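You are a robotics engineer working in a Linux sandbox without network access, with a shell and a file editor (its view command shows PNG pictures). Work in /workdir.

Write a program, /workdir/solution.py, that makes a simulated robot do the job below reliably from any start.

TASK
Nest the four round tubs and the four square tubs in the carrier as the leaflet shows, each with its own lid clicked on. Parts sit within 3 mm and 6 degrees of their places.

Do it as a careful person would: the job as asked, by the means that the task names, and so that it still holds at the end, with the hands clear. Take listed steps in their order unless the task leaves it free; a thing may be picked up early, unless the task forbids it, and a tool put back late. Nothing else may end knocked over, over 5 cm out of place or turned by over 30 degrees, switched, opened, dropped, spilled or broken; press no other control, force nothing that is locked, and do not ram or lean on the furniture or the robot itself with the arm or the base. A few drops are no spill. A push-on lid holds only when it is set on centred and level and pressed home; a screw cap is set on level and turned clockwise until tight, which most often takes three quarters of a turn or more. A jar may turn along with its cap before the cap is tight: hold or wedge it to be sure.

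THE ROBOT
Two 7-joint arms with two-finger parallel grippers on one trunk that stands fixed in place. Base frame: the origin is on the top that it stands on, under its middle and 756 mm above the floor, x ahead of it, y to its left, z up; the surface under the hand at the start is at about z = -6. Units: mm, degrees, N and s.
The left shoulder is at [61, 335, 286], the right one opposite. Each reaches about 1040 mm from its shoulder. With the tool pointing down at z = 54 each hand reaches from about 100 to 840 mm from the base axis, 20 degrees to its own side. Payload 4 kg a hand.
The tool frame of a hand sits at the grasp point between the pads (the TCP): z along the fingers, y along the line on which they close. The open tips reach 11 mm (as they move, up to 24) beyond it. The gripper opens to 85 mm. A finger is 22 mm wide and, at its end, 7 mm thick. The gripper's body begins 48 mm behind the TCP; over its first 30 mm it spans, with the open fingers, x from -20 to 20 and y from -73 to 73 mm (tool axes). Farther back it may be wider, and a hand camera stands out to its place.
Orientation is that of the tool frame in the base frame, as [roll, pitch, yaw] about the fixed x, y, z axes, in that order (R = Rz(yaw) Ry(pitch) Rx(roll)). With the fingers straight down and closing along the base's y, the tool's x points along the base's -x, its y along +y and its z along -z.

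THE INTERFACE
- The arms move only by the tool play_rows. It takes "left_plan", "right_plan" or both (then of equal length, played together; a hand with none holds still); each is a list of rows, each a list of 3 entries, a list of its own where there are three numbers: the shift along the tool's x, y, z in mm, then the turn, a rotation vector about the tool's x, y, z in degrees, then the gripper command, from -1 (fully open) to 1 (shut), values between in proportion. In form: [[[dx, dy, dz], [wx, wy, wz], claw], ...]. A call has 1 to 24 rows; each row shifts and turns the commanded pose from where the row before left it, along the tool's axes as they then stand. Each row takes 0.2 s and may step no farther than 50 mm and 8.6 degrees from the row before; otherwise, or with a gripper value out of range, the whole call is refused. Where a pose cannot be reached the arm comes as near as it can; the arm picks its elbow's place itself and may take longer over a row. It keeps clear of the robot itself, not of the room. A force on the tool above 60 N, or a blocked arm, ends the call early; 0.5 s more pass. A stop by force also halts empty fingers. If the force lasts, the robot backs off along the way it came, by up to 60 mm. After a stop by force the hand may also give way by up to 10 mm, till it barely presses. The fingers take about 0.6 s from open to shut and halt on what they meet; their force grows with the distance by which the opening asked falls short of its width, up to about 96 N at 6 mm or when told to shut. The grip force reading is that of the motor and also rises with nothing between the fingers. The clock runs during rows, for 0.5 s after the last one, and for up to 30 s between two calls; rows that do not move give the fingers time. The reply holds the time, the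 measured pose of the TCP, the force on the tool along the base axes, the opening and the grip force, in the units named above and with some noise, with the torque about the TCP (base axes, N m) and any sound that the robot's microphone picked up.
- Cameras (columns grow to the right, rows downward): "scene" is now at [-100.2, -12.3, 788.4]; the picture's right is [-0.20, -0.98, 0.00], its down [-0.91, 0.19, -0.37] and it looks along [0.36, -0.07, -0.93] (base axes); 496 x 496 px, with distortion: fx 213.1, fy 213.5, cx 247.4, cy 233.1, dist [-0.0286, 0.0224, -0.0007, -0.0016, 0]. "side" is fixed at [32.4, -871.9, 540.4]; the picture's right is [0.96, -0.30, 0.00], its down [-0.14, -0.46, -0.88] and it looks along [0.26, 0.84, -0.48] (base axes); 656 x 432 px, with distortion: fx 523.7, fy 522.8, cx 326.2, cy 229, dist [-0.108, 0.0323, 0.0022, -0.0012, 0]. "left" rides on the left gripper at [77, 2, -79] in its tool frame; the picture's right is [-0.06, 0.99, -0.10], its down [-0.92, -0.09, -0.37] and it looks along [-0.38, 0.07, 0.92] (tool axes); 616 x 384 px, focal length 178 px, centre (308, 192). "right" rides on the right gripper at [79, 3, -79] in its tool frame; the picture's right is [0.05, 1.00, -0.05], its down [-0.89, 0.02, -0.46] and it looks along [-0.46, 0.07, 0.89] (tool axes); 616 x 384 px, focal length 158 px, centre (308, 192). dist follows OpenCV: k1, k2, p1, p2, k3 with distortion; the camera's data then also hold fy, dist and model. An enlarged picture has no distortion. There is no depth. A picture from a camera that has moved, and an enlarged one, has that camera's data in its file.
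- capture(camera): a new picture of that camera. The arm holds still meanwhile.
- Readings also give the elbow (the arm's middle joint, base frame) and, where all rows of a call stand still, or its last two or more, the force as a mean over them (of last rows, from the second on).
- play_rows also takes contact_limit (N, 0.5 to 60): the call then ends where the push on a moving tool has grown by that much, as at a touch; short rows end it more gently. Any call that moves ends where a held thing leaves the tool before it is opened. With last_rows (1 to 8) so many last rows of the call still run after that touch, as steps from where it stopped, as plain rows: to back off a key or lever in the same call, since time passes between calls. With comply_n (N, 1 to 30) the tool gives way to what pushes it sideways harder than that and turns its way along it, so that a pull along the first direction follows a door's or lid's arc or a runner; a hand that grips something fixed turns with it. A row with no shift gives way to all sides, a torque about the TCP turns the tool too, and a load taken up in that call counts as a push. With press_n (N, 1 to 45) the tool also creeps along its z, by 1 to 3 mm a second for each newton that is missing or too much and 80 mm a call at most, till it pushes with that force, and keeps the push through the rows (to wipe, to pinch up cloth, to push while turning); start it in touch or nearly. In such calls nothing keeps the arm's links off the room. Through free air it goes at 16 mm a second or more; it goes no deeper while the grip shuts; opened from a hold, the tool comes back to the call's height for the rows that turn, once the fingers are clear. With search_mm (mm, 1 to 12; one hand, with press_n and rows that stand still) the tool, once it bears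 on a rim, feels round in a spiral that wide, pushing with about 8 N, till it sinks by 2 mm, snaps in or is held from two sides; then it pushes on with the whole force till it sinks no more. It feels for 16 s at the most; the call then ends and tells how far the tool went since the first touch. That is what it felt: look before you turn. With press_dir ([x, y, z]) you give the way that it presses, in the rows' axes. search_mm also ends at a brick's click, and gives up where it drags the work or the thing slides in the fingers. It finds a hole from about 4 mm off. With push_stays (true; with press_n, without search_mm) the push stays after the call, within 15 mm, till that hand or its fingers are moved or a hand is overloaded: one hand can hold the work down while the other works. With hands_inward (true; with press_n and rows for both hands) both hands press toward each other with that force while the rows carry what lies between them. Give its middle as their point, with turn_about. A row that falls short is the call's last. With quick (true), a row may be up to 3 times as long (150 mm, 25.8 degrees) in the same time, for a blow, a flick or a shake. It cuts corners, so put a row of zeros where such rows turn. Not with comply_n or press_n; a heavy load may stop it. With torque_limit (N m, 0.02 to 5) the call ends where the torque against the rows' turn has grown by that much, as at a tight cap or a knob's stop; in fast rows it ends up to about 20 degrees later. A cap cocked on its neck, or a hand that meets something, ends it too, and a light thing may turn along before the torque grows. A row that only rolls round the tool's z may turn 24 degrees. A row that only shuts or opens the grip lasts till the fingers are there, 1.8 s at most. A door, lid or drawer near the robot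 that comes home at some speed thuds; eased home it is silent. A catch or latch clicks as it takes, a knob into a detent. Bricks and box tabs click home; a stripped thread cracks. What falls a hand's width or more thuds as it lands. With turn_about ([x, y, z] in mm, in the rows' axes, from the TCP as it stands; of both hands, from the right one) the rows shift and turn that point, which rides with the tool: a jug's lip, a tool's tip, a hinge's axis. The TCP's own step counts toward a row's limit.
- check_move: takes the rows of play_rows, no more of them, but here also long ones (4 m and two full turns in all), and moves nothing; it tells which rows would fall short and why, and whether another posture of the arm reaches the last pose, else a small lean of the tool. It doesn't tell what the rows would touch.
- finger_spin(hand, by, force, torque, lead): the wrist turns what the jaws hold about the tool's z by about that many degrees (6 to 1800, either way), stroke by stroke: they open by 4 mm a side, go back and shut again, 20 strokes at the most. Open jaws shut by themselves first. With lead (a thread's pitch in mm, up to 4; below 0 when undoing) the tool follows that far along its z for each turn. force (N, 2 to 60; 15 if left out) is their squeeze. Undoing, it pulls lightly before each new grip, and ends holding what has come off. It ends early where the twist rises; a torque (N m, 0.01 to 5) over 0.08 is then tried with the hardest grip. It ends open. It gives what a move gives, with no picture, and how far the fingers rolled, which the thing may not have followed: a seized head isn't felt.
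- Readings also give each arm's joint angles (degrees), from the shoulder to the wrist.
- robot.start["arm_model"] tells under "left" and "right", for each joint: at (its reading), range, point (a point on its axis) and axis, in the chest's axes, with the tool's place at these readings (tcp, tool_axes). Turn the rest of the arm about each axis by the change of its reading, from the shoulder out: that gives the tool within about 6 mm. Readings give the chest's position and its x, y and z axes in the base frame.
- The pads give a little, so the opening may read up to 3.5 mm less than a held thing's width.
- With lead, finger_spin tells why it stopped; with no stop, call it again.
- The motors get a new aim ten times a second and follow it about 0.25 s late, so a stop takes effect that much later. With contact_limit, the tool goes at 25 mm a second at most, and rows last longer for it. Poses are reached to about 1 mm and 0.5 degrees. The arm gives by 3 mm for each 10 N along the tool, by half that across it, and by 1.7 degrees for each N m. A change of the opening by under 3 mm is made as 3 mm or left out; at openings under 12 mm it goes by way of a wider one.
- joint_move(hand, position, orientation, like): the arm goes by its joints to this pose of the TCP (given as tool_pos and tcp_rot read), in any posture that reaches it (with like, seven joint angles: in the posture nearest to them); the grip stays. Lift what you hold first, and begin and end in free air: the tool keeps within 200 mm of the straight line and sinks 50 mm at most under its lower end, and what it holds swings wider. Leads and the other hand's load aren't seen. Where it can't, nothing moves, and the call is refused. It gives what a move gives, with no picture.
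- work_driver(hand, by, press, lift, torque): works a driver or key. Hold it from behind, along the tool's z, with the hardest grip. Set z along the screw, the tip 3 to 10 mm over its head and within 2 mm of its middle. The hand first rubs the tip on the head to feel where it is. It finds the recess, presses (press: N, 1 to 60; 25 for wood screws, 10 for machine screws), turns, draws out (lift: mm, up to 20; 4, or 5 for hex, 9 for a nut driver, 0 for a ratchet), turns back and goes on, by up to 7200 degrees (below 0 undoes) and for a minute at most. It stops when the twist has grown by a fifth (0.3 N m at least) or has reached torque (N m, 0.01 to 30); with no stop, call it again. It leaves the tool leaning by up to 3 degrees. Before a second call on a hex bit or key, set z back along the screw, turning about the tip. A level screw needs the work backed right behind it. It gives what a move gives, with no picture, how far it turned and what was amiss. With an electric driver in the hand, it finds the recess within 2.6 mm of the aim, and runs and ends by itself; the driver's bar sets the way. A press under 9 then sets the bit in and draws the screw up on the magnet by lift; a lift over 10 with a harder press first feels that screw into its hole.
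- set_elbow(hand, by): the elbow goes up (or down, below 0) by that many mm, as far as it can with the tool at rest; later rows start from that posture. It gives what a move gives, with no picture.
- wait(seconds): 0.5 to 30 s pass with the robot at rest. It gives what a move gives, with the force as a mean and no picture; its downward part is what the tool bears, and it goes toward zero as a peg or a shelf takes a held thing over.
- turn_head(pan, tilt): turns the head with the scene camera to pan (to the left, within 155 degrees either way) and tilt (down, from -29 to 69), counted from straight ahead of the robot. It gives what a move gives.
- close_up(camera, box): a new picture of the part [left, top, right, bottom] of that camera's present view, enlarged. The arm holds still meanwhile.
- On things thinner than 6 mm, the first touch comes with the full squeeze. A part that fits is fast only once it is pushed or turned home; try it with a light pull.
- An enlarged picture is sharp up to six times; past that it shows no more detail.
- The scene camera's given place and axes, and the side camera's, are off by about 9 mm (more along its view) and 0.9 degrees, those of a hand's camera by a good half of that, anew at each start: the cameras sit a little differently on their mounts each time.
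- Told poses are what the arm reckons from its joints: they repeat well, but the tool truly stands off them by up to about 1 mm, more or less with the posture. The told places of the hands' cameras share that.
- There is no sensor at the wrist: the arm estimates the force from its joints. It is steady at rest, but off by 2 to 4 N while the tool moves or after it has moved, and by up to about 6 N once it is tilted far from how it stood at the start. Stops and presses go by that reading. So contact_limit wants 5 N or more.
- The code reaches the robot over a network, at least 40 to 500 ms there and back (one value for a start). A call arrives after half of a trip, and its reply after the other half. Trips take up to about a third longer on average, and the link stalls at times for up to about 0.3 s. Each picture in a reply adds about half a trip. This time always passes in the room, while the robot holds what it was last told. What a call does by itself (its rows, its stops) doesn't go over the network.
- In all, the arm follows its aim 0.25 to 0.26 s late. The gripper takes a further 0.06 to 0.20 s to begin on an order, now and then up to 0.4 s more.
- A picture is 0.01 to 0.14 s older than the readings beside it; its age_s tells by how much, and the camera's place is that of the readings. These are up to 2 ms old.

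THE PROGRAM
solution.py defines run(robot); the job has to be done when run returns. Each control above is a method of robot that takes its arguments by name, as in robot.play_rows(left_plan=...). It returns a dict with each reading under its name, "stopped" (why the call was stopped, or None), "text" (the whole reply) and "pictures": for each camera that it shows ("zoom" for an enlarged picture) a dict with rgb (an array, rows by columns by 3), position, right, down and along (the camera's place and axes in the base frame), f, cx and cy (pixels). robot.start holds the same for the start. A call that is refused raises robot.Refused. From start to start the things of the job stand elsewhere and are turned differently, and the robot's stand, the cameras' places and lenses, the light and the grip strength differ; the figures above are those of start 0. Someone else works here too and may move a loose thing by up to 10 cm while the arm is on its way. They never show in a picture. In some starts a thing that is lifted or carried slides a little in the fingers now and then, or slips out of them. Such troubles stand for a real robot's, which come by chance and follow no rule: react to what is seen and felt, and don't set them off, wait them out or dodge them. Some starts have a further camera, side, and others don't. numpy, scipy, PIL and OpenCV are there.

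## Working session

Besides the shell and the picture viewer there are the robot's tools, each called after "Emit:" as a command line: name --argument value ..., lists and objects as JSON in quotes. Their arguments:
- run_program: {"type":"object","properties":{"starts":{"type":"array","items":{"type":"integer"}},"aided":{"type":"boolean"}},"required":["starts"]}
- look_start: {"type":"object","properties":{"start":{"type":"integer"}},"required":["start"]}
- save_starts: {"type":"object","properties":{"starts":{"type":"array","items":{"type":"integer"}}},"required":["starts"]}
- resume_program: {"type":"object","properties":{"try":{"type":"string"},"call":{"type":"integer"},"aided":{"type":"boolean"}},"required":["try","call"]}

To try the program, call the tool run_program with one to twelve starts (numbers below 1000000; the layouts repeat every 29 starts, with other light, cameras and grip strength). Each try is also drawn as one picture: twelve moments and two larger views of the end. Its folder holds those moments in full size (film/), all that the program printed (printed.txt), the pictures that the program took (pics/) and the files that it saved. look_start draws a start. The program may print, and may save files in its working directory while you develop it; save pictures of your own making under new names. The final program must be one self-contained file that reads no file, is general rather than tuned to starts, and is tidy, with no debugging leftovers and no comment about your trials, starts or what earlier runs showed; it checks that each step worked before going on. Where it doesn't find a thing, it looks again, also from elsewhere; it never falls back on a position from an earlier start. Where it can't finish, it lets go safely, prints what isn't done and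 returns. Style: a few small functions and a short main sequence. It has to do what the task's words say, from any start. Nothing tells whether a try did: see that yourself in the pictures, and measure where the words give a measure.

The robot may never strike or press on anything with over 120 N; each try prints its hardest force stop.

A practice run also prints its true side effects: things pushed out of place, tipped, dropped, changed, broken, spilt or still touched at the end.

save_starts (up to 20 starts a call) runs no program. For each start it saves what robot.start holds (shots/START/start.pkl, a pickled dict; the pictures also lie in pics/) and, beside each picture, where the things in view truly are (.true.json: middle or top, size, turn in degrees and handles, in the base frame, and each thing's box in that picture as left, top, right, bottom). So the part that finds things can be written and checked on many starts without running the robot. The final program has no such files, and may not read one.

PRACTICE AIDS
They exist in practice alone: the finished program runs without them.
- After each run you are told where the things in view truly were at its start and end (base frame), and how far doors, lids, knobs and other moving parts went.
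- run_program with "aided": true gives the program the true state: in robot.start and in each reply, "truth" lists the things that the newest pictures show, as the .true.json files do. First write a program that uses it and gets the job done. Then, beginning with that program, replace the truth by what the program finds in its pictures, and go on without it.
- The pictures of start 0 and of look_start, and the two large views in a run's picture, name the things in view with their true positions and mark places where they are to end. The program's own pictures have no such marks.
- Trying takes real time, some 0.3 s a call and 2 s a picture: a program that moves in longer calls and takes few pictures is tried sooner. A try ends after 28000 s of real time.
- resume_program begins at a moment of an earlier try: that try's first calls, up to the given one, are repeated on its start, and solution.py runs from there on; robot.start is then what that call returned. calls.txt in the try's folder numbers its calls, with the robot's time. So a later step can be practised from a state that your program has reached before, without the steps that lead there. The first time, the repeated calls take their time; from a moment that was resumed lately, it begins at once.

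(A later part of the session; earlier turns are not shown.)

```bash
cd /workdir && cat sol/f_job.py
```

```text
# ---------------------------------------------------------------- handling things

ATTEMPTS = 6
LEEWAYS = (0.7, 0.7, 0.8, 0.9, 1.1, 1.4, 1.8)  # how far a part may stay off its place, from try to try
HAIR = 0.8
MEETING = (430.0, 0.0, 330.0)  # where one hand passes a lid to the other


class Job(Lookout):
    def deepest(self, part, tool, opening):
        """The lowest TCP height at which the fingers' links clear the large tub's rim."""
        if not self.walled_in(part, tool):
            return -np.inf
        outer = self.tubs[part.square]
        return outer.top[2] + tip_beyond(opening) - np.interp(outer.room(LINK_WIDE) - opening / 2, *LINK_PROFILE)

    def loosen(self, arm, part):
        """Frees the fingers from a part. Opened wide about the tiny lid's knob, they would hold the small tub."""
        if isinstance(part, Lid) and part.level == TINY and self.walled_in(part, part.pose):
            arm.jaws(0.45 * KNOB * part.scale + 0.55 * self.tubs[2 * SMALL + part.square].touching)
        else:
            arm.jaws(part.loose)

    def grasp(self, arm, part, heading, lean=0.0):
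        """From above the part, takes hold of it."""
        grip = part.grip(part.pose, heading, lean)
        above = shift(*part.pose[:3, 2] * (part.bite_at(lean) + 5)) @ grip
        arm.lower_freely(above)
        arm.settle(above, within=0.6)
        grip = at_height(grip, max(grip[2, 3], self.deepest(part, grip, max(arm.opening, part.holding))))
        arm.lower_freely(grip)
        arm.settle(grip, within=0.7)
        arm.jaws(part.holding)
        if not part.is_held_at(arm.width):
            self.loosen(arm, part)
            raise NoHold("the fingers find no hold")
        arm.load, arm.held = part, inverse(arm.pose) @ part.pose
        arm.held[1, 3] = (inverse(grip) @ part.pose)[1, 3] + arm.squint

    def let_go(self, arm):
        part, arm.load = arm.load, None
        self.loosen(arm, part)
        arm.line(shift(*20 * part.pose[:3, 2]) @ arm.pose, step=10.0)
        part.pose = levelled(part.pose)

    def pick_up(self, arm, part, heading, lean):
        def above(height):
            return shift(0, 0, height) @ part.grip(part.pose, yaw_of(part.pose) + turn_in_hand, lean)

        turn_in_hand = heading - yaw_of(part.pose)
        self.loosen(arm, part)
        self.go(arm, above(HOVER))
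        self.see_loose(arm, part)
        for _ in range(3):
            arm.settle(above(28), within=2.0)
            if self.see_loose(arm, part) < 2:
                break
        self.grasp(arm, part, yaw_of(part.pose) + turn_in_hand, lean)
        arm.lift(15)
        arm.rise(self.cruise(part))
        self.see_held(arm)

    @staticmethod
    def goal_for(arm, pose):
        """Where the tool is when its load is at a pose."""
        return arm.load.turned_like(pose, arm.pose @ arm.held) @ inverse(arm.held)

    def set_down(self, arm, goal):
        """Lowers the load as deep as the hand fits, and lines it up a hair above its goal."""
        goal = at_height(goal, max(goal[2, 3] + HAIR, self.deepest(arm.load, goal, arm.opening)))
        arm.lower_freely(at_height(arm.pose, goal[2, 3] + 4))
        arm.lower(goal, step=2.0)
        arm.settle(at_height(goal, max(goal[2, 3], arm.pose[2, 3])))

    def set_on_rim(self, arm, goal):
        """Lowers the held lid over its tub's rim. Where it catches, it is tried a little to each side."""
        arm.lower_freely(at_height(arm.pose, goal[2, 3] + 10))
        for side in [np.zeros(3), *1.1 * outline(1, 1, 1, 5)[1]]:
            arm.settle(shift(*side + 9 * UP) @ goal)
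            arm.lower(shift(*side + 2 * UP) @ goal, step=3.0)
            if arm.pose[2, 3] < goal[2, 3] + 3.8:
                return
            note("caught", arm.pose[:3, 3] - goal[:3, 3])
            arm.lift(4)
        raise Trouble("it does not go over the rim")

    def click_on(self, arm, goal):
        """Sets the held lid on its tub and presses it home. The fingers may slide down the knob in that."""
        clicks = arm.clicks
        self.set_on_rim(arm, goal)
        if arm.clicks == clicks:
            arm.press_until_click(lowest=goal[2, 3] - 9)
        note("down", arm.load.name, arm.pose[:3, 3] - goal[:3, 3])
        if arm.clicks == clicks:
            raise Trouble("it does not click")

    def line_up(self, arm):
        """Lifts a held part that stands in its nest by a hair, and brings it to its place."""
        goal = at_height(self.goal_for(arm, self.place_of(arm.load)), arm.pose[2, 3] + HAIR)
        arm.lift(HAIR + 0.7)
        arm.settle(goal)

    def put_aside(self, arm, spot, heading, lean):
        self.go(arm, shift(0, 0, HOVER) @ arm.load.grip(spot, heading, lean))
        self.see_held(arm)
        goal = self.goal_for(arm, spot)
        arm.settle(shift(0, 0, 20) @ goal, within=2.0)
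        arm.lower_freely(shift(0, 0, 4) @ goal)
        arm.lower(shift(0, 0, -4 if isinstance(arm.load, Lid) else -0.5) @ goal, step=2.0)
        self.let_go(arm)

    def peer(self, arm, part, heading, lean=0.0):
        """Brings the camera above the part's nest and measures it."""
        self.go(arm, self.over_nest(arm, self.place_of(part), heading, lean, arm.load)[0])
        self.see_nest(arm, part)

    def put_in(self, arm, heading, lean):
        """Brings the load down the middle of the tub around its place, then onto its place."""
        part = arm.load
        self.peer(arm, part, heading, lean)
        self.see_held(arm)
        place, outer = self.place_of(part), self.tubs[part.square]
        mouth = self.carrier.top[2] if part is outer else outer.top[2]
        shaft = place if part.level == LARGE else self.in_view(part)[part.level - 1].pose
        self.go(arm, self.goal_for(arm, at_height(shaft, mouth + 15)))
        self.check_nest(arm, part)
        self.see_held(arm)
        arm.settle(self.goal_for(arm, at_height(shaft, mouth + 4)), within=0.7)
        if isinstance(part, Lid):
            self.click_on(arm, self.goal_for(arm, place))
            self.nested.append(part)
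            self.line_up(arm)
        else:
            self.set_down(arm, self.goal_for(arm, place))
            self.nested.append(part)
        self.let_go(arm)

    def astray(self, part):
        """How far a nested part is off its place. Three degrees count as a millimetre."""
        error = inverse(part.turned_like(self.place_of(part), part.pose)) @ part.pose
        note("error", part.name, error[:2, 3], yaw_of(error))
        return max(np.linalg.norm(error[:2, 3]), abs(yaw_of(error)) / 3)

    def shift_over(self, arm, part, lean):
        heading = self.best_heading(arm, part, part.pose, lean, in_nest=True)[1]
        self.loosen(arm, part)
        self.go(arm, shift(0, 0, 105 - part.rise - part.height) @ part.grip(part.pose, heading, lean))
        self.grasp(arm, part, heading, lean)
        self.line_up(arm)
        self.let_go(arm)

    def nudge(self, arm, tub):
        """Pushes a nested tub from inside with the finger tips, which straddle the knob of a lid within it."""
        def tool(pose, heading):
            return tool_pose(apply(pose, tub.height * tub.scale * UP), heading, beyond=tip_beyond(opening) - 4)

        place, opening = self.place_of(tub), 0 if tub.level == TINY else KNOB * tub.scale + 7
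        way = (place - tub.pose)[:3, 3]
        heading = min(tub.headings(tub.pose), key=lambda heading: (
            self.awkwardness(arm, tool(place, heading), place) == np.inf, -abs(tool(place, heading)[:3, 0] @ way)))
        start = tool(tub.pose, heading)
        ahead, slack = start[:3, 0] @ way, tub.room(opening + 2 * PAD_THICK) - PAD_WIDE / 2
        arm.jaws(opening)
        self.go(arm, shift(0, 0, 70) @ start)
        arm.settle(shift(0, 0, 62) @ start)
        arm.lower(start)
        down = arm.pose
        arm.line(down @ shift(ahead + np.sign(ahead) * slack, 0, 0), step=2.0)
        arm.line(down)

    def holdable(self, part):
        """The hand does not get deep enough to hold a nested tiny tub, nor a tub with a lid in it."""
        lidded = any(isinstance(other, Lid) and other.square == part.square for other in self.nested)
        return isinstance(part, Lid) or not (part.level == TINY or lidded)

    def centre(self, part):
        """Looks at the nest with the part in it, and corrects what sits off, from the outside in."""
        arm, lean, heading = self.stance(part)
        self.peer(arm, part, heading, lean)
        around = self.in_view(part)[1:-1]
        for leeway in LEEWAYS:
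            worst = next((tub for tub in around if self.holdable(tub) and self.astray(tub) > leeway + 0.4), part)
            if self.holdable(worst) and self.astray(worst) > leeway:
                self.shift_over(arm, worst, lean)
                meant, sideways = worst.pose, arm.pose[:3, 1]
                self.peer(arm, part, heading, lean)
                arm.squint += np.clip((worst.pose - meant)[:3, 3] @ sideways, -1, 1) / 2
            elif self.astray(worst) > leeway + 0.4:
                self.nudge(arm, worst)
                self.peer(arm, part, heading, lean)
        if self.astray(part) > 2.5:
            raise Trouble("it stays off its place")
        if around and isinstance(part, Lid):
            around[-1].core = ((part.pose - around[-1].pose)[:2, 3] + part.tub.core) / 2

    def carry(self, part):
        """Carries a part to its nest or, where one arm can't do that, to a spot on the way."""
        move = self.plan(part)
        if move is None:
            raise Failure(f"no hand gets the {part.name} to its place")
        note("move", part.name, move.cost, move.arm.name, move.lean, move.take_heading, move.put_heading, move.spot is not None)
        self.make_room(move.arm, [part.pose, self.place_of(part) if move.spot is None else move.spot])
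        self.limber_up(move.arm)
        self.pick_up(move.arm, part, move.take_heading, move.lean)
        if move.spot is None:
            self.put_in(move.arm, move.put_heading, move.lean)
        else:
            self.put_aside(move.arm, move.spot, move.put_heading, move.lean)

    def turn_over(self, lid):
        """Takes a lid that stands on its knob, and passes it to the other hand, which sets it down the right way up."""
        overturned = Overturned(lid)
        options = [(*self.best_heading(arm, overturned, overturned.pose, lean), arm, lean)
                   for arm, lean in itertools.product(self.arms, LEANS)]
        cost, heading, giver, lean = min(options, key=lambda option: option[0] + abs(option[3]))
        if cost == np.inf or self.walled_in(lid, lid.pose):
            raise Trouble("no hand gets hold of it")
        note("turn over", lid.name, giver.name, lean, heading)
        taker, meeting = self.other(giver), shift(*MEETING) @ turn(x=-90 * np.sign(giver.shoulder[1]))
        self.rest_arms(giver, taker)
        self.pick_up(giver, overturned, heading, lean)
        self.rest_arms(giver, taker)
        giver.travel(overturned.grip(meeting, 0, lean), self.cruise())
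        lid.pose = meeting @ shift(0, 0, lid.height * lid.scale) @ turn(x=180)
        taker.jaws(lid.loose)
        taker.travel(lid.grip(lid.pose, 0) @ shift(0, 0, -HOVER), self.cruise())
        self.grasp(taker, lid, 0)
        self.let_go(giver)
        self.rest_arms(giver, taker)
        self.empty_hand(taker)

    def empty_hand(self, arm):
        """Lets go of a nested part, and puts any other back on a tray."""
        if arm.load in self.nested:
            self.let_go(arm)
        elif arm.load:
            arm.rise(self.cruise(arm.load))
            self.see_held(arm)
            lean = np.degrees(np.arcsin(arm.held[0, 2]))
            options = [(*self.best_heading(arm, arm.load, spot, lean), spot) for spot in self.free_spots(arm.load)]
            cost, heading, spot = min(options, key=lambda option: option[0] + apart(option[2], arm.pose) / 100,
                                      default=(np.inf, None, None))
            if cost == np.inf:
                raise Failure(f"there is no room to set the {arm.load.name} down")
            self.put_aside(arm, spot, heading, lean)

    def take_stock(self, part):
        """After a mishap, empties the hands and finds out where the carrier and the part are."""
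        for arm in self.arms:
            persist(part.name, lambda: self.empty_hand(arm))
        if part not in self.nested:
            part.pose = at_height(levelled(part.pose), self.table)
        self.seek_carrier()
        self.seek(part)
        in_nest = np.linalg.norm((part.pose - self.place_of(part))[:3, 3]) < 9
        counts = in_nest and (isinstance(part, Tub) or part in self.nested)
        self.nested = [other for other in self.nested if other is not part] + ([part] if counts else [])
        if isinstance(part, Lid) and part.level != LARGE and not self.walled_in(part, part.pose):
            self.centre(part.tub)

    def fit(self, part):
        while part not in self.nested:
            try:
                self.carry(part)
            except NoHold:
                self.turn_over(part)
        self.centre(part)
        self.done.append(part)

    def next_part(self):
        """The leaflet's steps take a round and a square part each; of the two, the easier one goes first."""
        first = len(self.done) // 2 * 2
        pair = [part for part in self.parts[first:first + 2] if part not in self.done]
        return min(pair, key=lambda part: getattr(self.plan(part), "cost", np.inf))

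    def clear_hands(self):
        """Sets down whatever is still held, and lifts both hands away."""
        for arm in self.arms:
            with suppress(Trouble, Failure):
                self.empty_hand(arm)
            with suppress(Trouble):
                if arm.load and arm.feel_down(arm.within_reach(at_height(arm.pose, self.table))):
                    self.let_go(arm)
                arm.rise(self.table + 260)


def persist(name, step, recover=lambda: None):
    """Does a step; after a mishap it recovers and begins the step anew."""
    for attempt in range(ATTEMPTS):
        try:
            if attempt:
                recover()
            return step()
        except Trouble as trouble:
            print(f"{name}: {trouble}")
            note("TROUBLE", name, trouble)
    raise Failure(f"{name}: too many mishaps")


def run(robot):
    job = Job(robot)
    try:
        for arm in job.arms:
            arm.jaws(0)
        persist("calibration", job.calibrate_cameras)
        persist("survey", job.survey)
        while len(job.done) < len(job.parts):
            part = job.next_part()
            persist(part.name, lambda: job.fit(part), lambda: job.take_stock(part))
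    except (Failure, robot.Refused) as failure:
        print(f"Stopped, {failure}. Not done:", ", ".join(part.name for part in job.parts if part not in job.done))
    job.clear_hands()
```

```bash
cd /workdir && cat sol/c_arm.py sol/d_plan.py
```

```text
# ---------------------------------------------------------------- arms

CAMERA_OUT = 78.0  # from the tool's axis to the hand camera
TOUCH, HARDEST_PRESS = 6.0, 44.0
GIVE_OUTWARD = 0.24  # for each mm that the arm gives upward


def tip_beyond(opening):
    """How far the finger tips reach beyond the TCP: they swing on links of 57.5 mm."""
    return np.sqrt(57.5 ** 2 - (opening / 2 - 5.5) ** 2) - 33.0


class Arm:
    def __init__(self, robot, name):
        self.robot, self.name = robot, name
        model = robot.start["arm_model"][name]
        joints = np.array(model["point"])
        self.shoulder = np.append(joints[0, :2], joints[1, 2]) + robot.start["chest position"]
        self.posts = [np.array(each["point"][0][:2]) for each in robot.start["arm_model"].values()] + [np.zeros(2)]
        self.upper_arm = np.linalg.norm(joints[3] - joints[1])
        self.forearm = np.linalg.norm(joints[5] - joints[3])
        self.hand = np.linalg.norm(model["tcp"] - joints[5])
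        self.swing_sense = model["axis"][0][2]
        self.clicks = 0
        self.balked = []  # goals that it did not get to
        self.load = self.held = None  # the part in the fingers, and its pose in the tool's frame
        self.read(robot.start)
        self.opening = min(self.width, WIDEST)
        picture = robot.capture(camera=name)["pictures"][name]
        self.lens = View(picture)
        self.told_mount = inverse(self.pose) @ self.lens.told
        self.camera_error = np.zeros(6)
        self.squint = 0.0  # how far off the jaws' middle the camera sees what they hold

    def read(self, reply):
        self.pose = shift(*reply[self.name + "_tool_pos"])
        self.pose[:3, :3] = Rotation.from_euler("xyz", reply[self.name + "_tcp_rot"], degrees=True).as_matrix()
        self.width = reply[self.name + "_gripper_width"]
        self.elbow = np.array(reply[self.name + "_elbow"])
        self.joints = reply[self.name + "_joint angles"]
        self.push = reply[self.name + "_wrist_force"][2]

    # what the arm can reach

    def wrist(self, pose):
        return pose[:3, 3] - self.hand * pose[:3, 2] - self.shoulder

    def forearm_in_tool(self, pose):
        """The forearm's direction in the tool's axes, with the elbow up."""
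        wrist = self.wrist(pose)
        span = np.linalg.norm(wrist)
        along = np.clip((span ** 2 + self.forearm ** 2 - self.upper_arm ** 2) / (2 * span * self.forearm), -1, 1)
        upward = unit(UP - wrist * wrist[2] / span ** 2)
        return (along * wrist / span - np.sqrt(1 - along ** 2) * upward) @ pose[:3, :3]

    def twist(self, pose):
        forearm = self.forearm_in_tool(pose)
        return np.degrees(np.arctan2(forearm[1], forearm[0]))

    def reaches(self, pose, spare=0.0):
        span = np.linalg.norm(self.wrist(pose))
        bend = np.degrees(np.arccos(self.forearm_in_tool(pose)[2]))
        return (248 + spare < span < 729 - spare and 8 < bend < 114
                and abs(self.twist(pose)) < 165 - 3 * spare and abs(self.bearing(pose[:3, 3])) < 130)

    def bearing(self, point):
        return np.degrees(np.arctan2(point[1] - self.shoulder[1], point[0] - self.shoulder[0]))

    def rest(self, bearing):
        """A pose high up and close to the arm's own column."""
        return tool_pose(apply(upright(*self.shoulder[:2], 0, bearing), [260, 0, 330]), bearing)

    def within_reach(self, pose):
        """The pose, shifted level as far as the arm's length and the robot's own posts demand."""
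        for post, (out, least) in itertools.product(self.posts, ((0, 135), (CAMERA_OUT, 105))):
            away = apply(pose, [out, 0, 0])[:2] - post
            pose = shift(*unit(away) * max(least - np.linalg.norm(away), 0), 0) @ pose
        wrist = self.wrist(pose)
        radius = np.linalg.norm(wrist[:2])
        least = np.sqrt(max(250 ** 2 - wrist[2] ** 2, 200 ** 2))
        most = np.sqrt(728 ** 2 - wrist[2] ** 2)
        return shift(*wrist[:2] * (np.clip(radius, least, most) / radius - 1), 0) @ pose

    # moving

    def play(self, steps, **options):
        """Plays steps (poses, each in the frame of the one before) and gives the last reply."""
        claw = float(np.clip(1 - 2 * self.opening / WIDEST, -1, 1))
        rows = [[step[:3, 3].tolist(), turn_of(step).tolist(), claw] for step in steps]
        for first in range(0, len(rows), 24):
            reply = self.robot.play_rows(**{self.name + "_plan": rows[first:first + 24]}, **options)
            self.read(reply)
            self.clicks += bool(re.search("heard:.*(snap|click)", reply["text"]))
            self.mind_load(reply)
            if reply["stopped"]:
                break
        return reply

    def mind_load(self, reply):
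        """Keeps the load's pose up to date, and notices when it is lost."""
        if self.load:
            if "left the tool" in reply["text"] or not self.load.is_held_at(self.width):
                self.load = None
                raise Trouble("it slipped out of the fingers")
            self.load.pose = self.pose @ self.held

    def follow(self, path, **options):
        path = [self.pose] + list(path)
        return self.play([inverse(a) @ b for a, b in zip(path, path[1:])], **options)

    def line(self, goal, step=40.0, **options):
        return self.follow(stages(self.pose, goal, step), **options)

    def miss(self, goal):
        """How far the tool is from a pose. A millimetre of height or a degree counts as half a millimetre."""
        error = inverse(self.pose) @ goal
        return max(apart(self.pose, goal), np.linalg.norm(error[:3, 3]) / 2, np.linalg.norm(turn_of(error)) / 2)

    def settle(self, goal, within=0.4):
        """Goes to a pose and corrects; very short moves overshoot, so they are asked for by half."""
        for _ in range(7):
            if self.miss(goal) > within:
                self.line(between(self.pose, goal, 1.0 if self.miss(goal) > 1.4 else 0.5))
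        if self.miss(goal) > within + 1.5:
            self.balked.append(goal)
            raise Trouble(f"the {self.name} hand does not get to its place")

    def lower(self, goal, step=5.0):
        """Goes down to a pose, but stops at a touch. Gives the way that is left."""
        stopped = self.line(goal, step, contact_limit=TOUCH)["stopped"]
        return (inverse(self.pose) @ goal)[2, 3] if stopped else 0.0

    def feel_down(self, goal, step=5.0):
        """Like `lower`, but tries twice: a single stop may be noise in the force reading."""
        left = self.lower(goal, step)
        return self.lower(goal, step) if left > 1.5 else left

    def lower_freely(self, goal):
        """Goes down to a pose that ought to be free."""
        if self.feel_down(goal) > 1.5:
            self.balked.append(goal)
            raise Trouble(f"something is in the {self.name} hand's way")

    def press_until_click(self, lowest):
        """Pushes down harder and harder, as long as the tool stays above a height, then eases off.

        Under load the arm gives way outward, which would drag the work along: the steps make up for it.
        """
        start, free, clicks = self.pose, self.push, self.clicks
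        way = GIVE_OUTWARD * unit((self.shoulder - start[:3, 3]) * [1, 1, 0]) - UP
        asked = np.zeros(3)
        while self.clicks == clicks and self.push - free < HARDEST_PRESS and self.pose[2, 3] > lowest and asked[2] > -50:
            step = 3.0 * way + 0.5 * (start - self.pose)[:3, 3] * [1, 1, 0]
            if self.play([shift(*step @ start[:3, :3])])["stopped"]:
                return
            asked += step
        eased = np.append(asked[:2], asked[2] - (self.pose - start)[2, 3])
        self.play([shift(*-eased / 2 @ start[:3, :3])] * 2)

    def lift(self, height, step=10.0):
        self.line(shift(0, 0, height) @ self.pose, step)

    def rise(self, height):
        if self.pose[2, 3] < height - 3:
            self.line(self.within_reach(at_height(self.pose, height)), step=30.0)

    def route(self, goal, swing, count):
        """Poses on the way to a goal, with the tool swinging that far about the vertical."""
        way = goal[:3, 3] - self.pose[:3, 3]
        start = shift(*-self.pose[:3, 3]) @ self.pose
        lean = turn_of(inverse(turn(z=swing) @ start) @ goal)
        path = []
        for t in np.arange(1, count + 1) / count:
            t -= 0.06 * np.sin(2 * np.pi * t)
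            place = self.pose[:3, 3] + way * t
            outward = (place - self.shoulder) * [1, 1, 0]
            place = place + unit(outward) * max(0.0, 200 - np.linalg.norm(outward)) * np.sin(np.pi * t)
            path.append(self.within_reach(upright(*place, swing * t) @ start @ turn(*lean * t)))
        return path

    def swing_to(self, goal):
        """Of the two ways round to the goal's heading, the one that keeps the wrist off its stop."""
        forearm = (self.wrist(self.pose) + self.shoulder - self.elbow) @ self.pose[:3, :3]
        now = np.degrees(np.arctan2(forearm[1], forearm[0]))
        short = wrap(yaw_of(goal) - yaw_of(self.pose))

        def strain(swing):
            twists = [now] + [self.twist(pose) for pose in self.route(goal, swing, 12)]
            return abs(np.unwrap(twists, period=360)[-1]) + abs(swing) / 100
        return min((short, short - 360, short + 360), key=strain)

    def travel(self, goal, floor):
        """Goes to a pose through free air: up, across with the TCP no lower than `floor`, and down."""
        over = at_height(goal, max(floor, goal[2, 3], self.pose[2, 3]))
        self.rise(over[2, 3])
        swing = self.swing_to(over)
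        count = len(stages(self.pose, over, 32.0))
        path = [self.pose] + self.route(over, swing, max(count, int(abs(swing) / 5.6) + 1))
        stopped = self.follow(pose for a, b in zip(path, path[1:]) for pose in stages(a, b, 46.0))["stopped"]
        if stopped:
            raise Trouble(f"the {self.name} hand was {stopped}")
        self.settle(goal, within=3.0)

    @property
    def wound(self):
        """How far the upper arm has rolled about itself. It grows with use, and leads the shoulder to its stop."""
        return abs(self.joints[2])

    def unwind(self):
        """With the hand at a rest, rolls the upper arm back, if there is room for that."""
        position = self.pose[:3, 3].tolist()
        angles = Rotation.from_matrix(self.pose[:3, :3]).as_euler("xyz", degrees=True).tolist()
        like = [float(self.swing_sense * self.bearing(position)), 0, 0, self.joints[3], 0, self.joints[5], 0]
        with suppress(self.robot.Refused):
            self.read(self.robot.joint_move(hand=self.name, position=position, orientation=angles, like=like))

    def jaws(self, opening):
        self.opening = max(opening, 0.0)
        return self.play([np.eye(4)])

    # looking

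    @property
    def mount(self):
        return self.told_mount @ offset(self.camera_error)

    def look(self, centre=None, radius=0.0):
        """A picture of the hand camera, enlarged to a ball about `centre` if one is given."""
        if centre is None:
            return View(self.robot.capture(camera=self.name)["pictures"][self.name], self.camera_error)
        self.lens.pose = self.pose @ self.mount
        reply = self.robot.close_up(camera=self.name, box=self.lens.box(centre, radius))
        return View(reply["pictures"]["zoom"], self.camera_error)



# ---------------------------------------------------------------- planning

HAND = np.array([[0, -32, -30, 18], [0, 32, -30, 18], [0, -48, -60, 25], [0, 48, -60, 25],
                 [0, 0, -130, 50], [0, 0, -230, 55], [88, 0, -79, 30]])  # balls: x, y, z, radius
COMPASS = outline(1, 1, 1, 16)[1]
LEANS = (0, 6, -6, 12, -12, 18, -18, 25, -25, 32, -32)
HOVER = 50.0  # the hand takes a last look from this far above its grip
RELAY = 15.0  # the cost of setting a part down on the way
ELBOW_ROOM = 260.0


class Move(NamedTuple):
    """One way to carry a part: to its nest, or to a spot from which the other arm gets it there."""
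    cost: float
    arm: Arm
    lean: float
    take_heading: float
    put_heading: float
    spot: Optional[np.ndarray]


class Bench:
    """The arms, the things of the job, and the room between them."""

    def __init__(self, robot):
        self.arms = [Arm(robot, name) for name in ("left", "right")]
        self.carrier = Carrier()
        self.tubs = [Tub(level, square) for level in range(4) for square in (False, True)]
        self.parts = self.tubs + [Lid(tub) for tub in reversed(self.tubs)]
        self.nested, self.done = [], []
        self.spots = {}
        self.table, self.tray = -5.0, 16.0
        self.extents = np.full(len(COMPASS), np.inf)

    def other(self, arm):
        return self.arms[arm is self.arms[0]]

    def standing(self):
        """The parts that stand in the open, as far as they are found."""
        hidden = [arm.load for arm in self.arms] + [part for part in self.nested if part.level != LARGE]
        return [part for part in self.parts if part.pose is not None and part not in hidden]

    def walled_in(self, part, pose):
        """Whether a part at a pose is within its large tub's walls."""
        outer = self.tubs[part.square]
        return part is not outer and outer in self.nested and apart(outer.pose, pose) < 20

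    def mark_work_area(self):
        """Where the parts stand there is room to set them down; beyond the outermost, other things may stand."""
        self.spots = {part: at_height(part.pose, self.tray) for part in self.parts}
        self.extents = np.max([COMPASS @ part.top + part.radius for part in self.standing()], axis=0)

    def place_of(self, part):
        """Where a part belongs: a large tub in its well, a loose lid on its tub, the rest in the large tub's middle."""
        outer = self.tubs[part.square]
        if part is outer:
            return self.carrier.well(part.square)
        if isinstance(part, Lid) and part not in self.nested:
            return part.tub.pose @ shift(0, 0, (part.rise - part.tub.rise) * part.scale)
        return shift(*-part.tub.core, part.rise * part.scale) @ outer.pose

    def cruise(self, load=None):
        """The TCP's height at which the fingers and their load pass over everything of the job."""
        return self.table + 112 * self.carrier.scale + 40 + (load.height * load.scale - 8 if load else 0)

    def over_nest(self, arm, pose, heading, lean, load):
        """The hand's pose, and its cost, from which the camera sees all of a nest past the load."""
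        height = self.table + (205 if load and load.level == LARGE else 180)
        return self.vantage(arm, pose[:3, 3], max(height, self.cruise(load)), [heading], lean=lean)

    def awkwardness(self, arm, pose, near=None):
        """The cost of a pose of the hand; infinite if out of reach or in collision. Things at `near` are left out."""
        if not arm.reaches(pose):
            return np.inf
        balls, radii = apply(pose, HAND[:, :3]), HAND[:, 3]
        pillars = np.array([[*post, np.inf, 72] for post in arm.posts]
                           + [[*part.top, part.radius * part.scale] for part in self.standing()
                              if near is None or apart(part.pose, near) > 20])
        sideways = np.linalg.norm(balls[:, None, :2] - pillars[:, :2], axis=2) - pillars[:, 3]
        gaps = np.hypot(np.maximum(sideways, 0), np.maximum(balls[:, 2:] - pillars[:, 2], 0)).min(1) - radii
        gaps = np.minimum(gaps, balls[:, 2] - radii - self.tray)
        if gaps.min() < 2:
            return np.inf
        outside = (balls @ COMPASS.T - self.extents).max(1) + radii
        exposure = np.maximum(np.minimum(2 * outside, 250) - (balls[:, 2] - radii - self.table), 0).max()
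        doubt = sum(600 / (30 + apart(pose, goal) + np.linalg.norm(turn_of(inverse(pose) @ goal))) for goal in arm.balked)
        return max(30 - gaps.min(), 0) / 5 + exposure / 15 + (arm.twist(pose) / 120) ** 4 + doubt

    def vantage(self, arm, point, height, headings, back=CAMERA_OUT, lean=0.0):
        """The best of the poses that have the camera above a point, and its cost."""
        options = []
        for heading in headings:
            wanted = tool_pose([*point[:2], height], heading) @ shift(-back, 0, 0) @ turn(y=lean)
            pose = arm.within_reach(wanted)
            options.append((pose, self.awkwardness(arm, pose) + apart(pose, wanted) / 15))
        return min(options, key=lambda option: option[1])

    def best_heading(self, arm, part, pose, lean, in_nest=False):
        """The cost and the heading of the easiest way to hold a part at a pose."""
        def cost(heading):
            grip = part.grip(pose, heading, lean)
            above = shift(0, 0, 100 - part.rise if in_nest else HOVER) @ grip
            if not (arm.reaches(grip, spare=4) and arm.reaches(above, spare=2)):
                return np.inf
            total = self.awkwardness(arm, grip, pose)
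            if in_nest:
                total += self.over_nest(arm, pose, heading, lean, part)[1]
            return total
        return min((cost(heading), heading) for heading in part.headings(pose))

    def free_spots(self, part):
        """The places from which parts were taken and which have room for this one."""
        def need(other, owner):
            return part.scale * (part.half + other.half if owner is part else part.radius + other.radius + 4)

        others = [other for other in self.standing() if other is not part]
        return [spot for owner, spot in self.spots.items()
                if all(apart(spot, other.pose) > need(other, owner) for other in others)]

    def moves(self, part, start, spots):
        """All moves of a part from `start` to one of the spots; the spot None is its nest."""
        for arm, lean in itertools.product(self.arms, LEANS):
            taking, take_heading = self.best_heading(arm, part, start, lean)
            for spot in spots:
                if taking < np.inf and (spot is not None or lean == 0 or part is self.tubs[part.square]):
                    end = self.place_of(part) if spot is None else spot
                    putting, put_heading = self.best_heading(arm, part, end, lean, spot is None)
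                    cost = taking + putting + abs(lean) * (1.5 if spot is None else 0.5) + apart(start, end) / 200
                    yield Move(cost, arm, lean, take_heading, put_heading, spot)

    def plan(self, part):
        """The next move on the part's cheapest way to its nest, or None. What lies aslant is first set down level."""
        options = list(self.moves(part, part.pose, [None])) if tilt_of(part.pose) < 3 else []
        if all(move.cost > RELAY for move in options):
            for spot in sorted(self.free_spots(part), key=lambda spot: abs(spot[1, 3]))[:5]:
                onward = min((move.cost for move in self.moves(part, spot, [None])), default=np.inf)
                options += [move._replace(cost=move.cost + RELAY + onward)
                            for move in self.moves(part, part.pose, [spot])]
        return min((move for move in options if move.cost < np.inf), key=lambda move: move.cost, default=None)

    def stance(self, part):
        """The arm, lean and heading with which to get at a part in its nest; a hand that is near is preferred."""
        place, options = self.place_of(part), []
        for arm, lean in itertools.product(self.arms, LEANS if part is self.tubs[part.square] else [0]):
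            cost, heading = self.best_heading(arm, part, place, lean, in_nest=True)
            options.append((cost + 1.5 * abs(lean) + apart(arm.pose, place) / 20, arm, lean, heading))
        return min(options, key=lambda option: option[0])[1:]

    def make_room(self, arm, poses):
        """Swings the other arm outward until it is clear of this arm at these poses and between them."""
        idle = self.other(arm)
        reach = np.concatenate([np.linspace(a[:2, 3], b[:2, 3], 6) for a, b in zip([arm.pose] + poses, poses)])
        swept = np.linspace(arm.shoulder[:2], reach, 8).reshape(-1, 2)

        def gap(pose):
            hand = np.linspace(idle.shoulder[:2], apply(pose, [CAMERA_OUT, 0, 0])[:2], 6)[3:]
            return np.linalg.norm(np.vstack([hand, pose[:2, 3]])[:, None] - swept, axis=2).min()

        if gap(idle.pose) < ELBOW_ROOM:
            rests = [idle.rest(np.sign(idle.shoulder[1]) * bearing) for bearing in range(0, 91, 15)]
            rest = max(rests, key=lambda pose: min(gap(pose), ELBOW_ROOM + 20))
            if idle.miss(rest) > 10:
                idle.travel(rest, self.cruise())
                idle.unwind()

    def go(self, arm, goal):
        self.make_room(arm, [goal])
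        arm.travel(goal, self.cruise(arm.load))

    def rest_arms(self, *arms):
        for arm in arms:
            self.go(arm, arm.rest(0))
            arm.unwind()

    def limber_up(self, arm):
        """Unwinds an empty arm that needs it."""
        if arm.wound > 70:
            self.go(arm, arm.rest(arm.bearing(arm.pose[:3, 3])))
            arm.unwind()
```

```bash
cd /workdir && cat sol/e_look.py
```

```text
# ---------------------------------------------------------------- finding things

ALL_ROUND = range(0, 360, 15)
CALIBRATION_STANCES = (-90, 260, 30), (-90, 160, 60), (0, 160, 0), (0, 160, 100), (90, 160, 60), (90, 260, 30)
INSPECTION_STANCES = (0, 180, 10), (-100, 180, -20), (100, 180, -20)
SEEN = 0.36  # the support from which a fit counts


class Lookout(Bench):
    """Keeps the things' poses up to date."""

    def find_carrier(self):
        """A rough pose of the carrier, from high up."""
        for bearing in (0, -35, 35):
            finds = []
            for arm in self.arms:
                self.go(arm, arm.rest(bearing))
                view = arm.look()
                guess = upright(300, arm.pose[1, 3] / 2, self.table, 0)
                pose, score = search_any_size(view, self.carrier, guess, 300, 4.0)
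                finds.append((view.slide(pose, self.table, np.zeros(3)), score))
            self.carrier.pose, score = best_of(finds)
            note("find", self.carrier, score)
            if score > 0.52:
                return
        raise Trouble("the carrier is not to be seen")

    def views_around(self, arm, centre, radius, stances):
        """Pictures of a point. Each stance is the hand's turn, its height, and how far it stands back."""
        views = []
        for swing, height, back in stances:
            headings = arm.bearing(centre) + swing + np.arange(-15, 16, 15)
            pose, cost = self.vantage(arm, centre, self.table + height, headings, back)
            if cost < np.inf:
                self.go(arm, pose)
                views.append(arm.look(centre, radius))
        return views

    def touch_carrier(self):
        """Feels the height of the bridge between the wells, and so the table's. Gives the arm that did it."""
        height = self.carrier.top[2] + tip_beyond(0)
        options = [(*self.vantage(arm, self.carrier.top, height + 35, ALL_ROUND, back=0), arm) for arm in self.arms]
        pose, _, arm = min(options, key=lambda option: option[1] + apart(option[0], self.carrier.pose))
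        self.go(arm, pose)
        if not arm.feel_down(at_height(pose, height - 25), step=2.0):
            raise Trouble("the carrier is not felt where it was seen")
        self.carrier.pose = shift(0, 0, arm.pose[2, 3] - height) @ self.carrier.pose
        arm.rise(arm.pose[2, 3] + 115)
        return arm

    def calibrate_cameras(self):
        """Measures the cameras' mounts, the things' scale and the table's height on the carrier."""
        self.carrier.scale = 1.0
        self.find_carrier()
        views = {}
        for arm in self.arms:
            views[arm] = self.views_around(arm, self.carrier.top, 145, CALIBRATION_STANCES)
            self.calibrate_camera(arm, views[arm], (30, 30, 5, 0.01, 0.01, 5, 0.05))
        feeler = self.touch_carrier()
        scale = np.mean([self.calibrate_camera(arm, views[arm], (5, 5, 0.1, 0.01, 0.01, 2, 0.02)) for arm in self.arms])
        before = self.carrier.pose
        self.see_carrier(feeler)
        if apart(self.carrier.pose, before) > 4:
            raise Trouble("the carrier has moved")
        for thing in [self.carrier] + self.parts:
            thing.scale = scale
        self.table, self.tray = before[2, 3], before[2, 3] + 21

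    def calibrate_camera(self, arm, views, leeway):
        error, support = calibrate(views, self.carrier, leeway)
        note("cal", self.carrier, error, support, self.carrier.scale)
        if support < SEEN:
            raise Trouble("the views of the carrier disagree")
        arm.camera_error = error
        return self.carrier.scale

    def overviews(self, first):
        """Pictures from above, beginning near a point: first beside the carrier, then all over the table."""
        middle = np.maximum(self.carrier.top, [270, -np.inf, -np.inf])
        beside = [middle + [x, y, 0] for y in (-380, -200, 0, 200, 380) for x in (-90, 90)]
        everywhere = [np.array([x, y, middle[2]]) for y in range(-700, 701, 200) for x in (130, 350, 570)]
        for stations in (beside, everywhere):
            while stations:
                first = stations.pop(np.linalg.norm(np.array(stations) - first, axis=1).argmin())
                arm, pose = self.viewpoint(first, self.table + 270)
                if arm:
                    self.go(arm, pose)
                    yield arm.look(first + 30 * UP, 190), first

    def viewpoint(self, point, height):
        """The arm that best gets its camera above a point, and its pose there."""
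        options = [(np.inf, None, None)]
        for arm in self.arms:
            pose, cost = self.vantage(arm, point, height, arm.bearing(point) + np.arange(-90, 91, 30), back=50)
            options.append((cost + np.linalg.norm(point - arm.shoulder) / 50, arm, pose))
        return min(options, key=lambda option: option[0])[1:]

    def survey(self):
        """Finds every part on the trays."""
        best = dict.fromkeys(self.parts, 0.0)
        for count, (view, station) in enumerate(self.overviews(self.arms[1].shoulder), 1):
            for part in self.parts:
                pose, support = find_loose(view, part, upright(*station[:2], self.tray, 0), 170, NEAR_ITS_HEIGHT)
                if support > best[part]:
                    part.pose, best[part] = pose, support
            if count >= 10 and min(best.values()) > SEEN + 0.08:
                break
        note("survey", count, [note("survey", part, best[part]) for part in self.parts] and "")
        missing = [part.name for part in self.parts if best[part] < SEEN]
        if missing:
            raise Trouble("not to be seen: " + ", ".join(missing))
        self.tray = np.median([tub.pose[2, 3] for tub in self.tubs])
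        self.mark_work_area()

    def see_carrier(self, arm):
        self.carrier.covered = (self.tubs[1] in self.nested) - (self.tubs[0] in self.nested)
        pose, support = find(arm.look(self.carrier.top, 135), self.carrier, self.carrier.pose, 20, swing=4)
        note("see", self.carrier, support, pose)
        if support < 0.25:
            raise Trouble("the carrier is not where it was")
        self.carrier.pose = pose

    def see_loose(self, arm, part):
        """Measures a part below the hand. Gives how far it is from where it was thought to be."""
        before, view = part.pose, arm.look(part.top, part.radius + 25)
        pose, support = measure(view, part, before, 14)
        note("see", part, support, pose)
        if support < 0.3:
            raise Trouble("it is not where it was")
        part.pose = part.turned_like(pose, before)
        return apart(pose, before)

    def in_view(self, part):
        """The nested parts that bear on a part's place, from the outside in."""
        things = [tub for tub in self.tubs[part.square::2] if tub.level <= part.level]
        if part in self.nested:
            things[-1] = part
        return [thing for thing in things if thing in self.nested]

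    def find_nested(self, view, part):
        """A nested part's pose, its support, and how much higher it looks than it should."""
        model = Floor(part) if isinstance(part, Tub) and part.level == TINY else part
        height = self.place_of(part)[2, 3]
        pose, support = measure(view, model, upright(*part.pose[:2, 3], height, yaw_of(part.pose)), 9, swing=20)
        return view.slide(pose, height, (model.height - 8) * UP), support, pose[2, 3] - height

    def see_nest(self, arm, part):
        """Measures what decides a part's place, and the part itself if it is there."""
        outer = self.tubs[part.square]
        if outer not in self.nested:
            return self.see_carrier(arm)
        view = arm.look(outer.top, outer.radius + 16)
        for thing in self.in_view(part):
            pose, support, proud = self.find_nested(view, thing)
            note("nest", thing, support, pose, proud, "resid", (pose - thing.pose)[:3, 3] @ arm.pose[:3, :2], arm.name)
            if support < 0.3 or (thing.level == LARGE and proud > 3.5):
                raise Trouble(f"the {thing.name} is not seen in its nest")
            thing.pose = pose

    def check_nest(self, arm, part):
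        """A last look past the load, to see that the nest is still there. The widest parts hide too much of it."""
        outer = self.tubs[part.square]
        if part.half < outer.half - 7:
            pose, support = find(arm.look(outer.top, outer.radius + 16), outer, outer.pose, 14, swing=4)
            note("check", outer, support, apart(pose, outer.pose), pose)
            if support < 0.18 or apart(pose, outer.pose) > 4:
                raise Trouble("the nest is not where it was")

    def see_held(self, arm):
        """Measures how the load sits in the fingers."""
        part, expected = arm.load, arm.pose @ arm.held
        view = arm.look(apply(expected, (part.height - 8) * UP), part.radius + 14)
        slid, support = measure(view, part, expected, 10, swing=15)
        tilted, tilted_support = refine([view], part, slid, ABOUT_LEVEL, (4.0, 2.0, 1.2))
        note("held", part, support, slid, tilted_support, tilt_of(tilted), (slid - expected)[:3, 3])
        pose, support = best_of([(slid, support), (tilted, tilted_support - 0.08)])
        if support < 0.25:
            arm.load = None
            raise Trouble("it is not in the fingers")
        if np.linalg.norm((pose - expected)[:3, 3]) < 2:
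            pose = between(expected, pose, 0.5)
        arm.held = inverse(arm.pose) @ pose

    def seek_carrier(self):
        """Finds the carrier again, by itself or by the large parts in it, and with it all that is nested."""
        before = self.carrier.pose
        outermost = {part.square: part for part in self.nested if part.level == LARGE}
        for height in (270, 200, 330):
            arm, pose = self.viewpoint(self.carrier.top, self.table + height)
            if not arm:
                continue
            self.go(arm, pose)
            view = arm.look(self.carrier.top + 40 * UP, 210)
            if len(outermost) < 2:
                pose = search(view, self.carrier, before, 120, 3.0, 60)[0]
                pose, support = find(view, self.carrier, pose, 8, swing=4)
            else:
                finds = [find(view, outermost[square], outermost[square].pose, 120) for square in (False, True)]
                ends = np.array([found[0][:2, 3] for found in finds])
                x, y = ends[1] - ends[0]
                pose = upright(*ends.mean(0), self.table, np.degrees(np.arctan2(y, x)))
                fits = abs(np.hypot(x, y) / self.carrier.scale - 2 * Carrier.well_offset) < 6
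                support = fits * min(found[1] for found in finds)
            note("seek", self.carrier, support, pose)
            if support > 0.25:
                self.carrier.pose = pose
                for part in self.nested:
                    part.pose = pose @ inverse(before) @ part.pose
                return
        raise Failure("the carrier is lost")

    def spot(self, views, part, point, radius):
        """The best fit of a loose part near a point. A tub stands on a tray, on the table or in its nest."""
        if isinstance(part, Lid):
            pose, support = find_fallen(views, part, shift(*point), radius)
            return pose, (support - 0.08) * (-25 < pose[2, 3] - self.table < 130)
        guesses = [(shift(*point[:2], self.tray), radius), (shift(*point[:2], self.table), radius),
                   (self.place_of(part), 12)]
        return best_of(find_loose(view, part, *guess, NEAR_ITS_HEIGHT) for view in views for guess in guesses)

    def inspect(self, part, point):
        """Looks from three sides at what may be the part. Gives the best fit."""
        arm, top = self.viewpoint(point, self.table + 180)[0], point + (part.height - 12) * UP
        views = arm and self.views_around(arm, top, part.radius + 40, INSPECTION_STANCES)
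        return self.spot(views, part, point, 30) if views else (None, 0.0)

    def seek(self, part):
        """Finds a loose part again."""
        inspected = []
        for view, station in self.overviews(part.top):
            finds = [self.spot([view], part, station + [x, y, 10], 100) for x in (-95, 95) for y in (-95, 95)]
            for guess, support in sorted(finds, key=lambda found: -found[1]):
                if support > SEEN - 0.08 and all(apart(guess, other) > 15 for other in inspected):
                    note("seek", part, support, guess, tilt_of(guess))
                    inspected.append(guess)
                    pose, support = self.inspect(part, guess[:3, 3])
                    note("seek2", part, support, pose, support and tilt_of(pose))
                    if support > SEEN:
                        part.pose = pose
                        return
        raise Failure(f"the {part.name} is lost")
```

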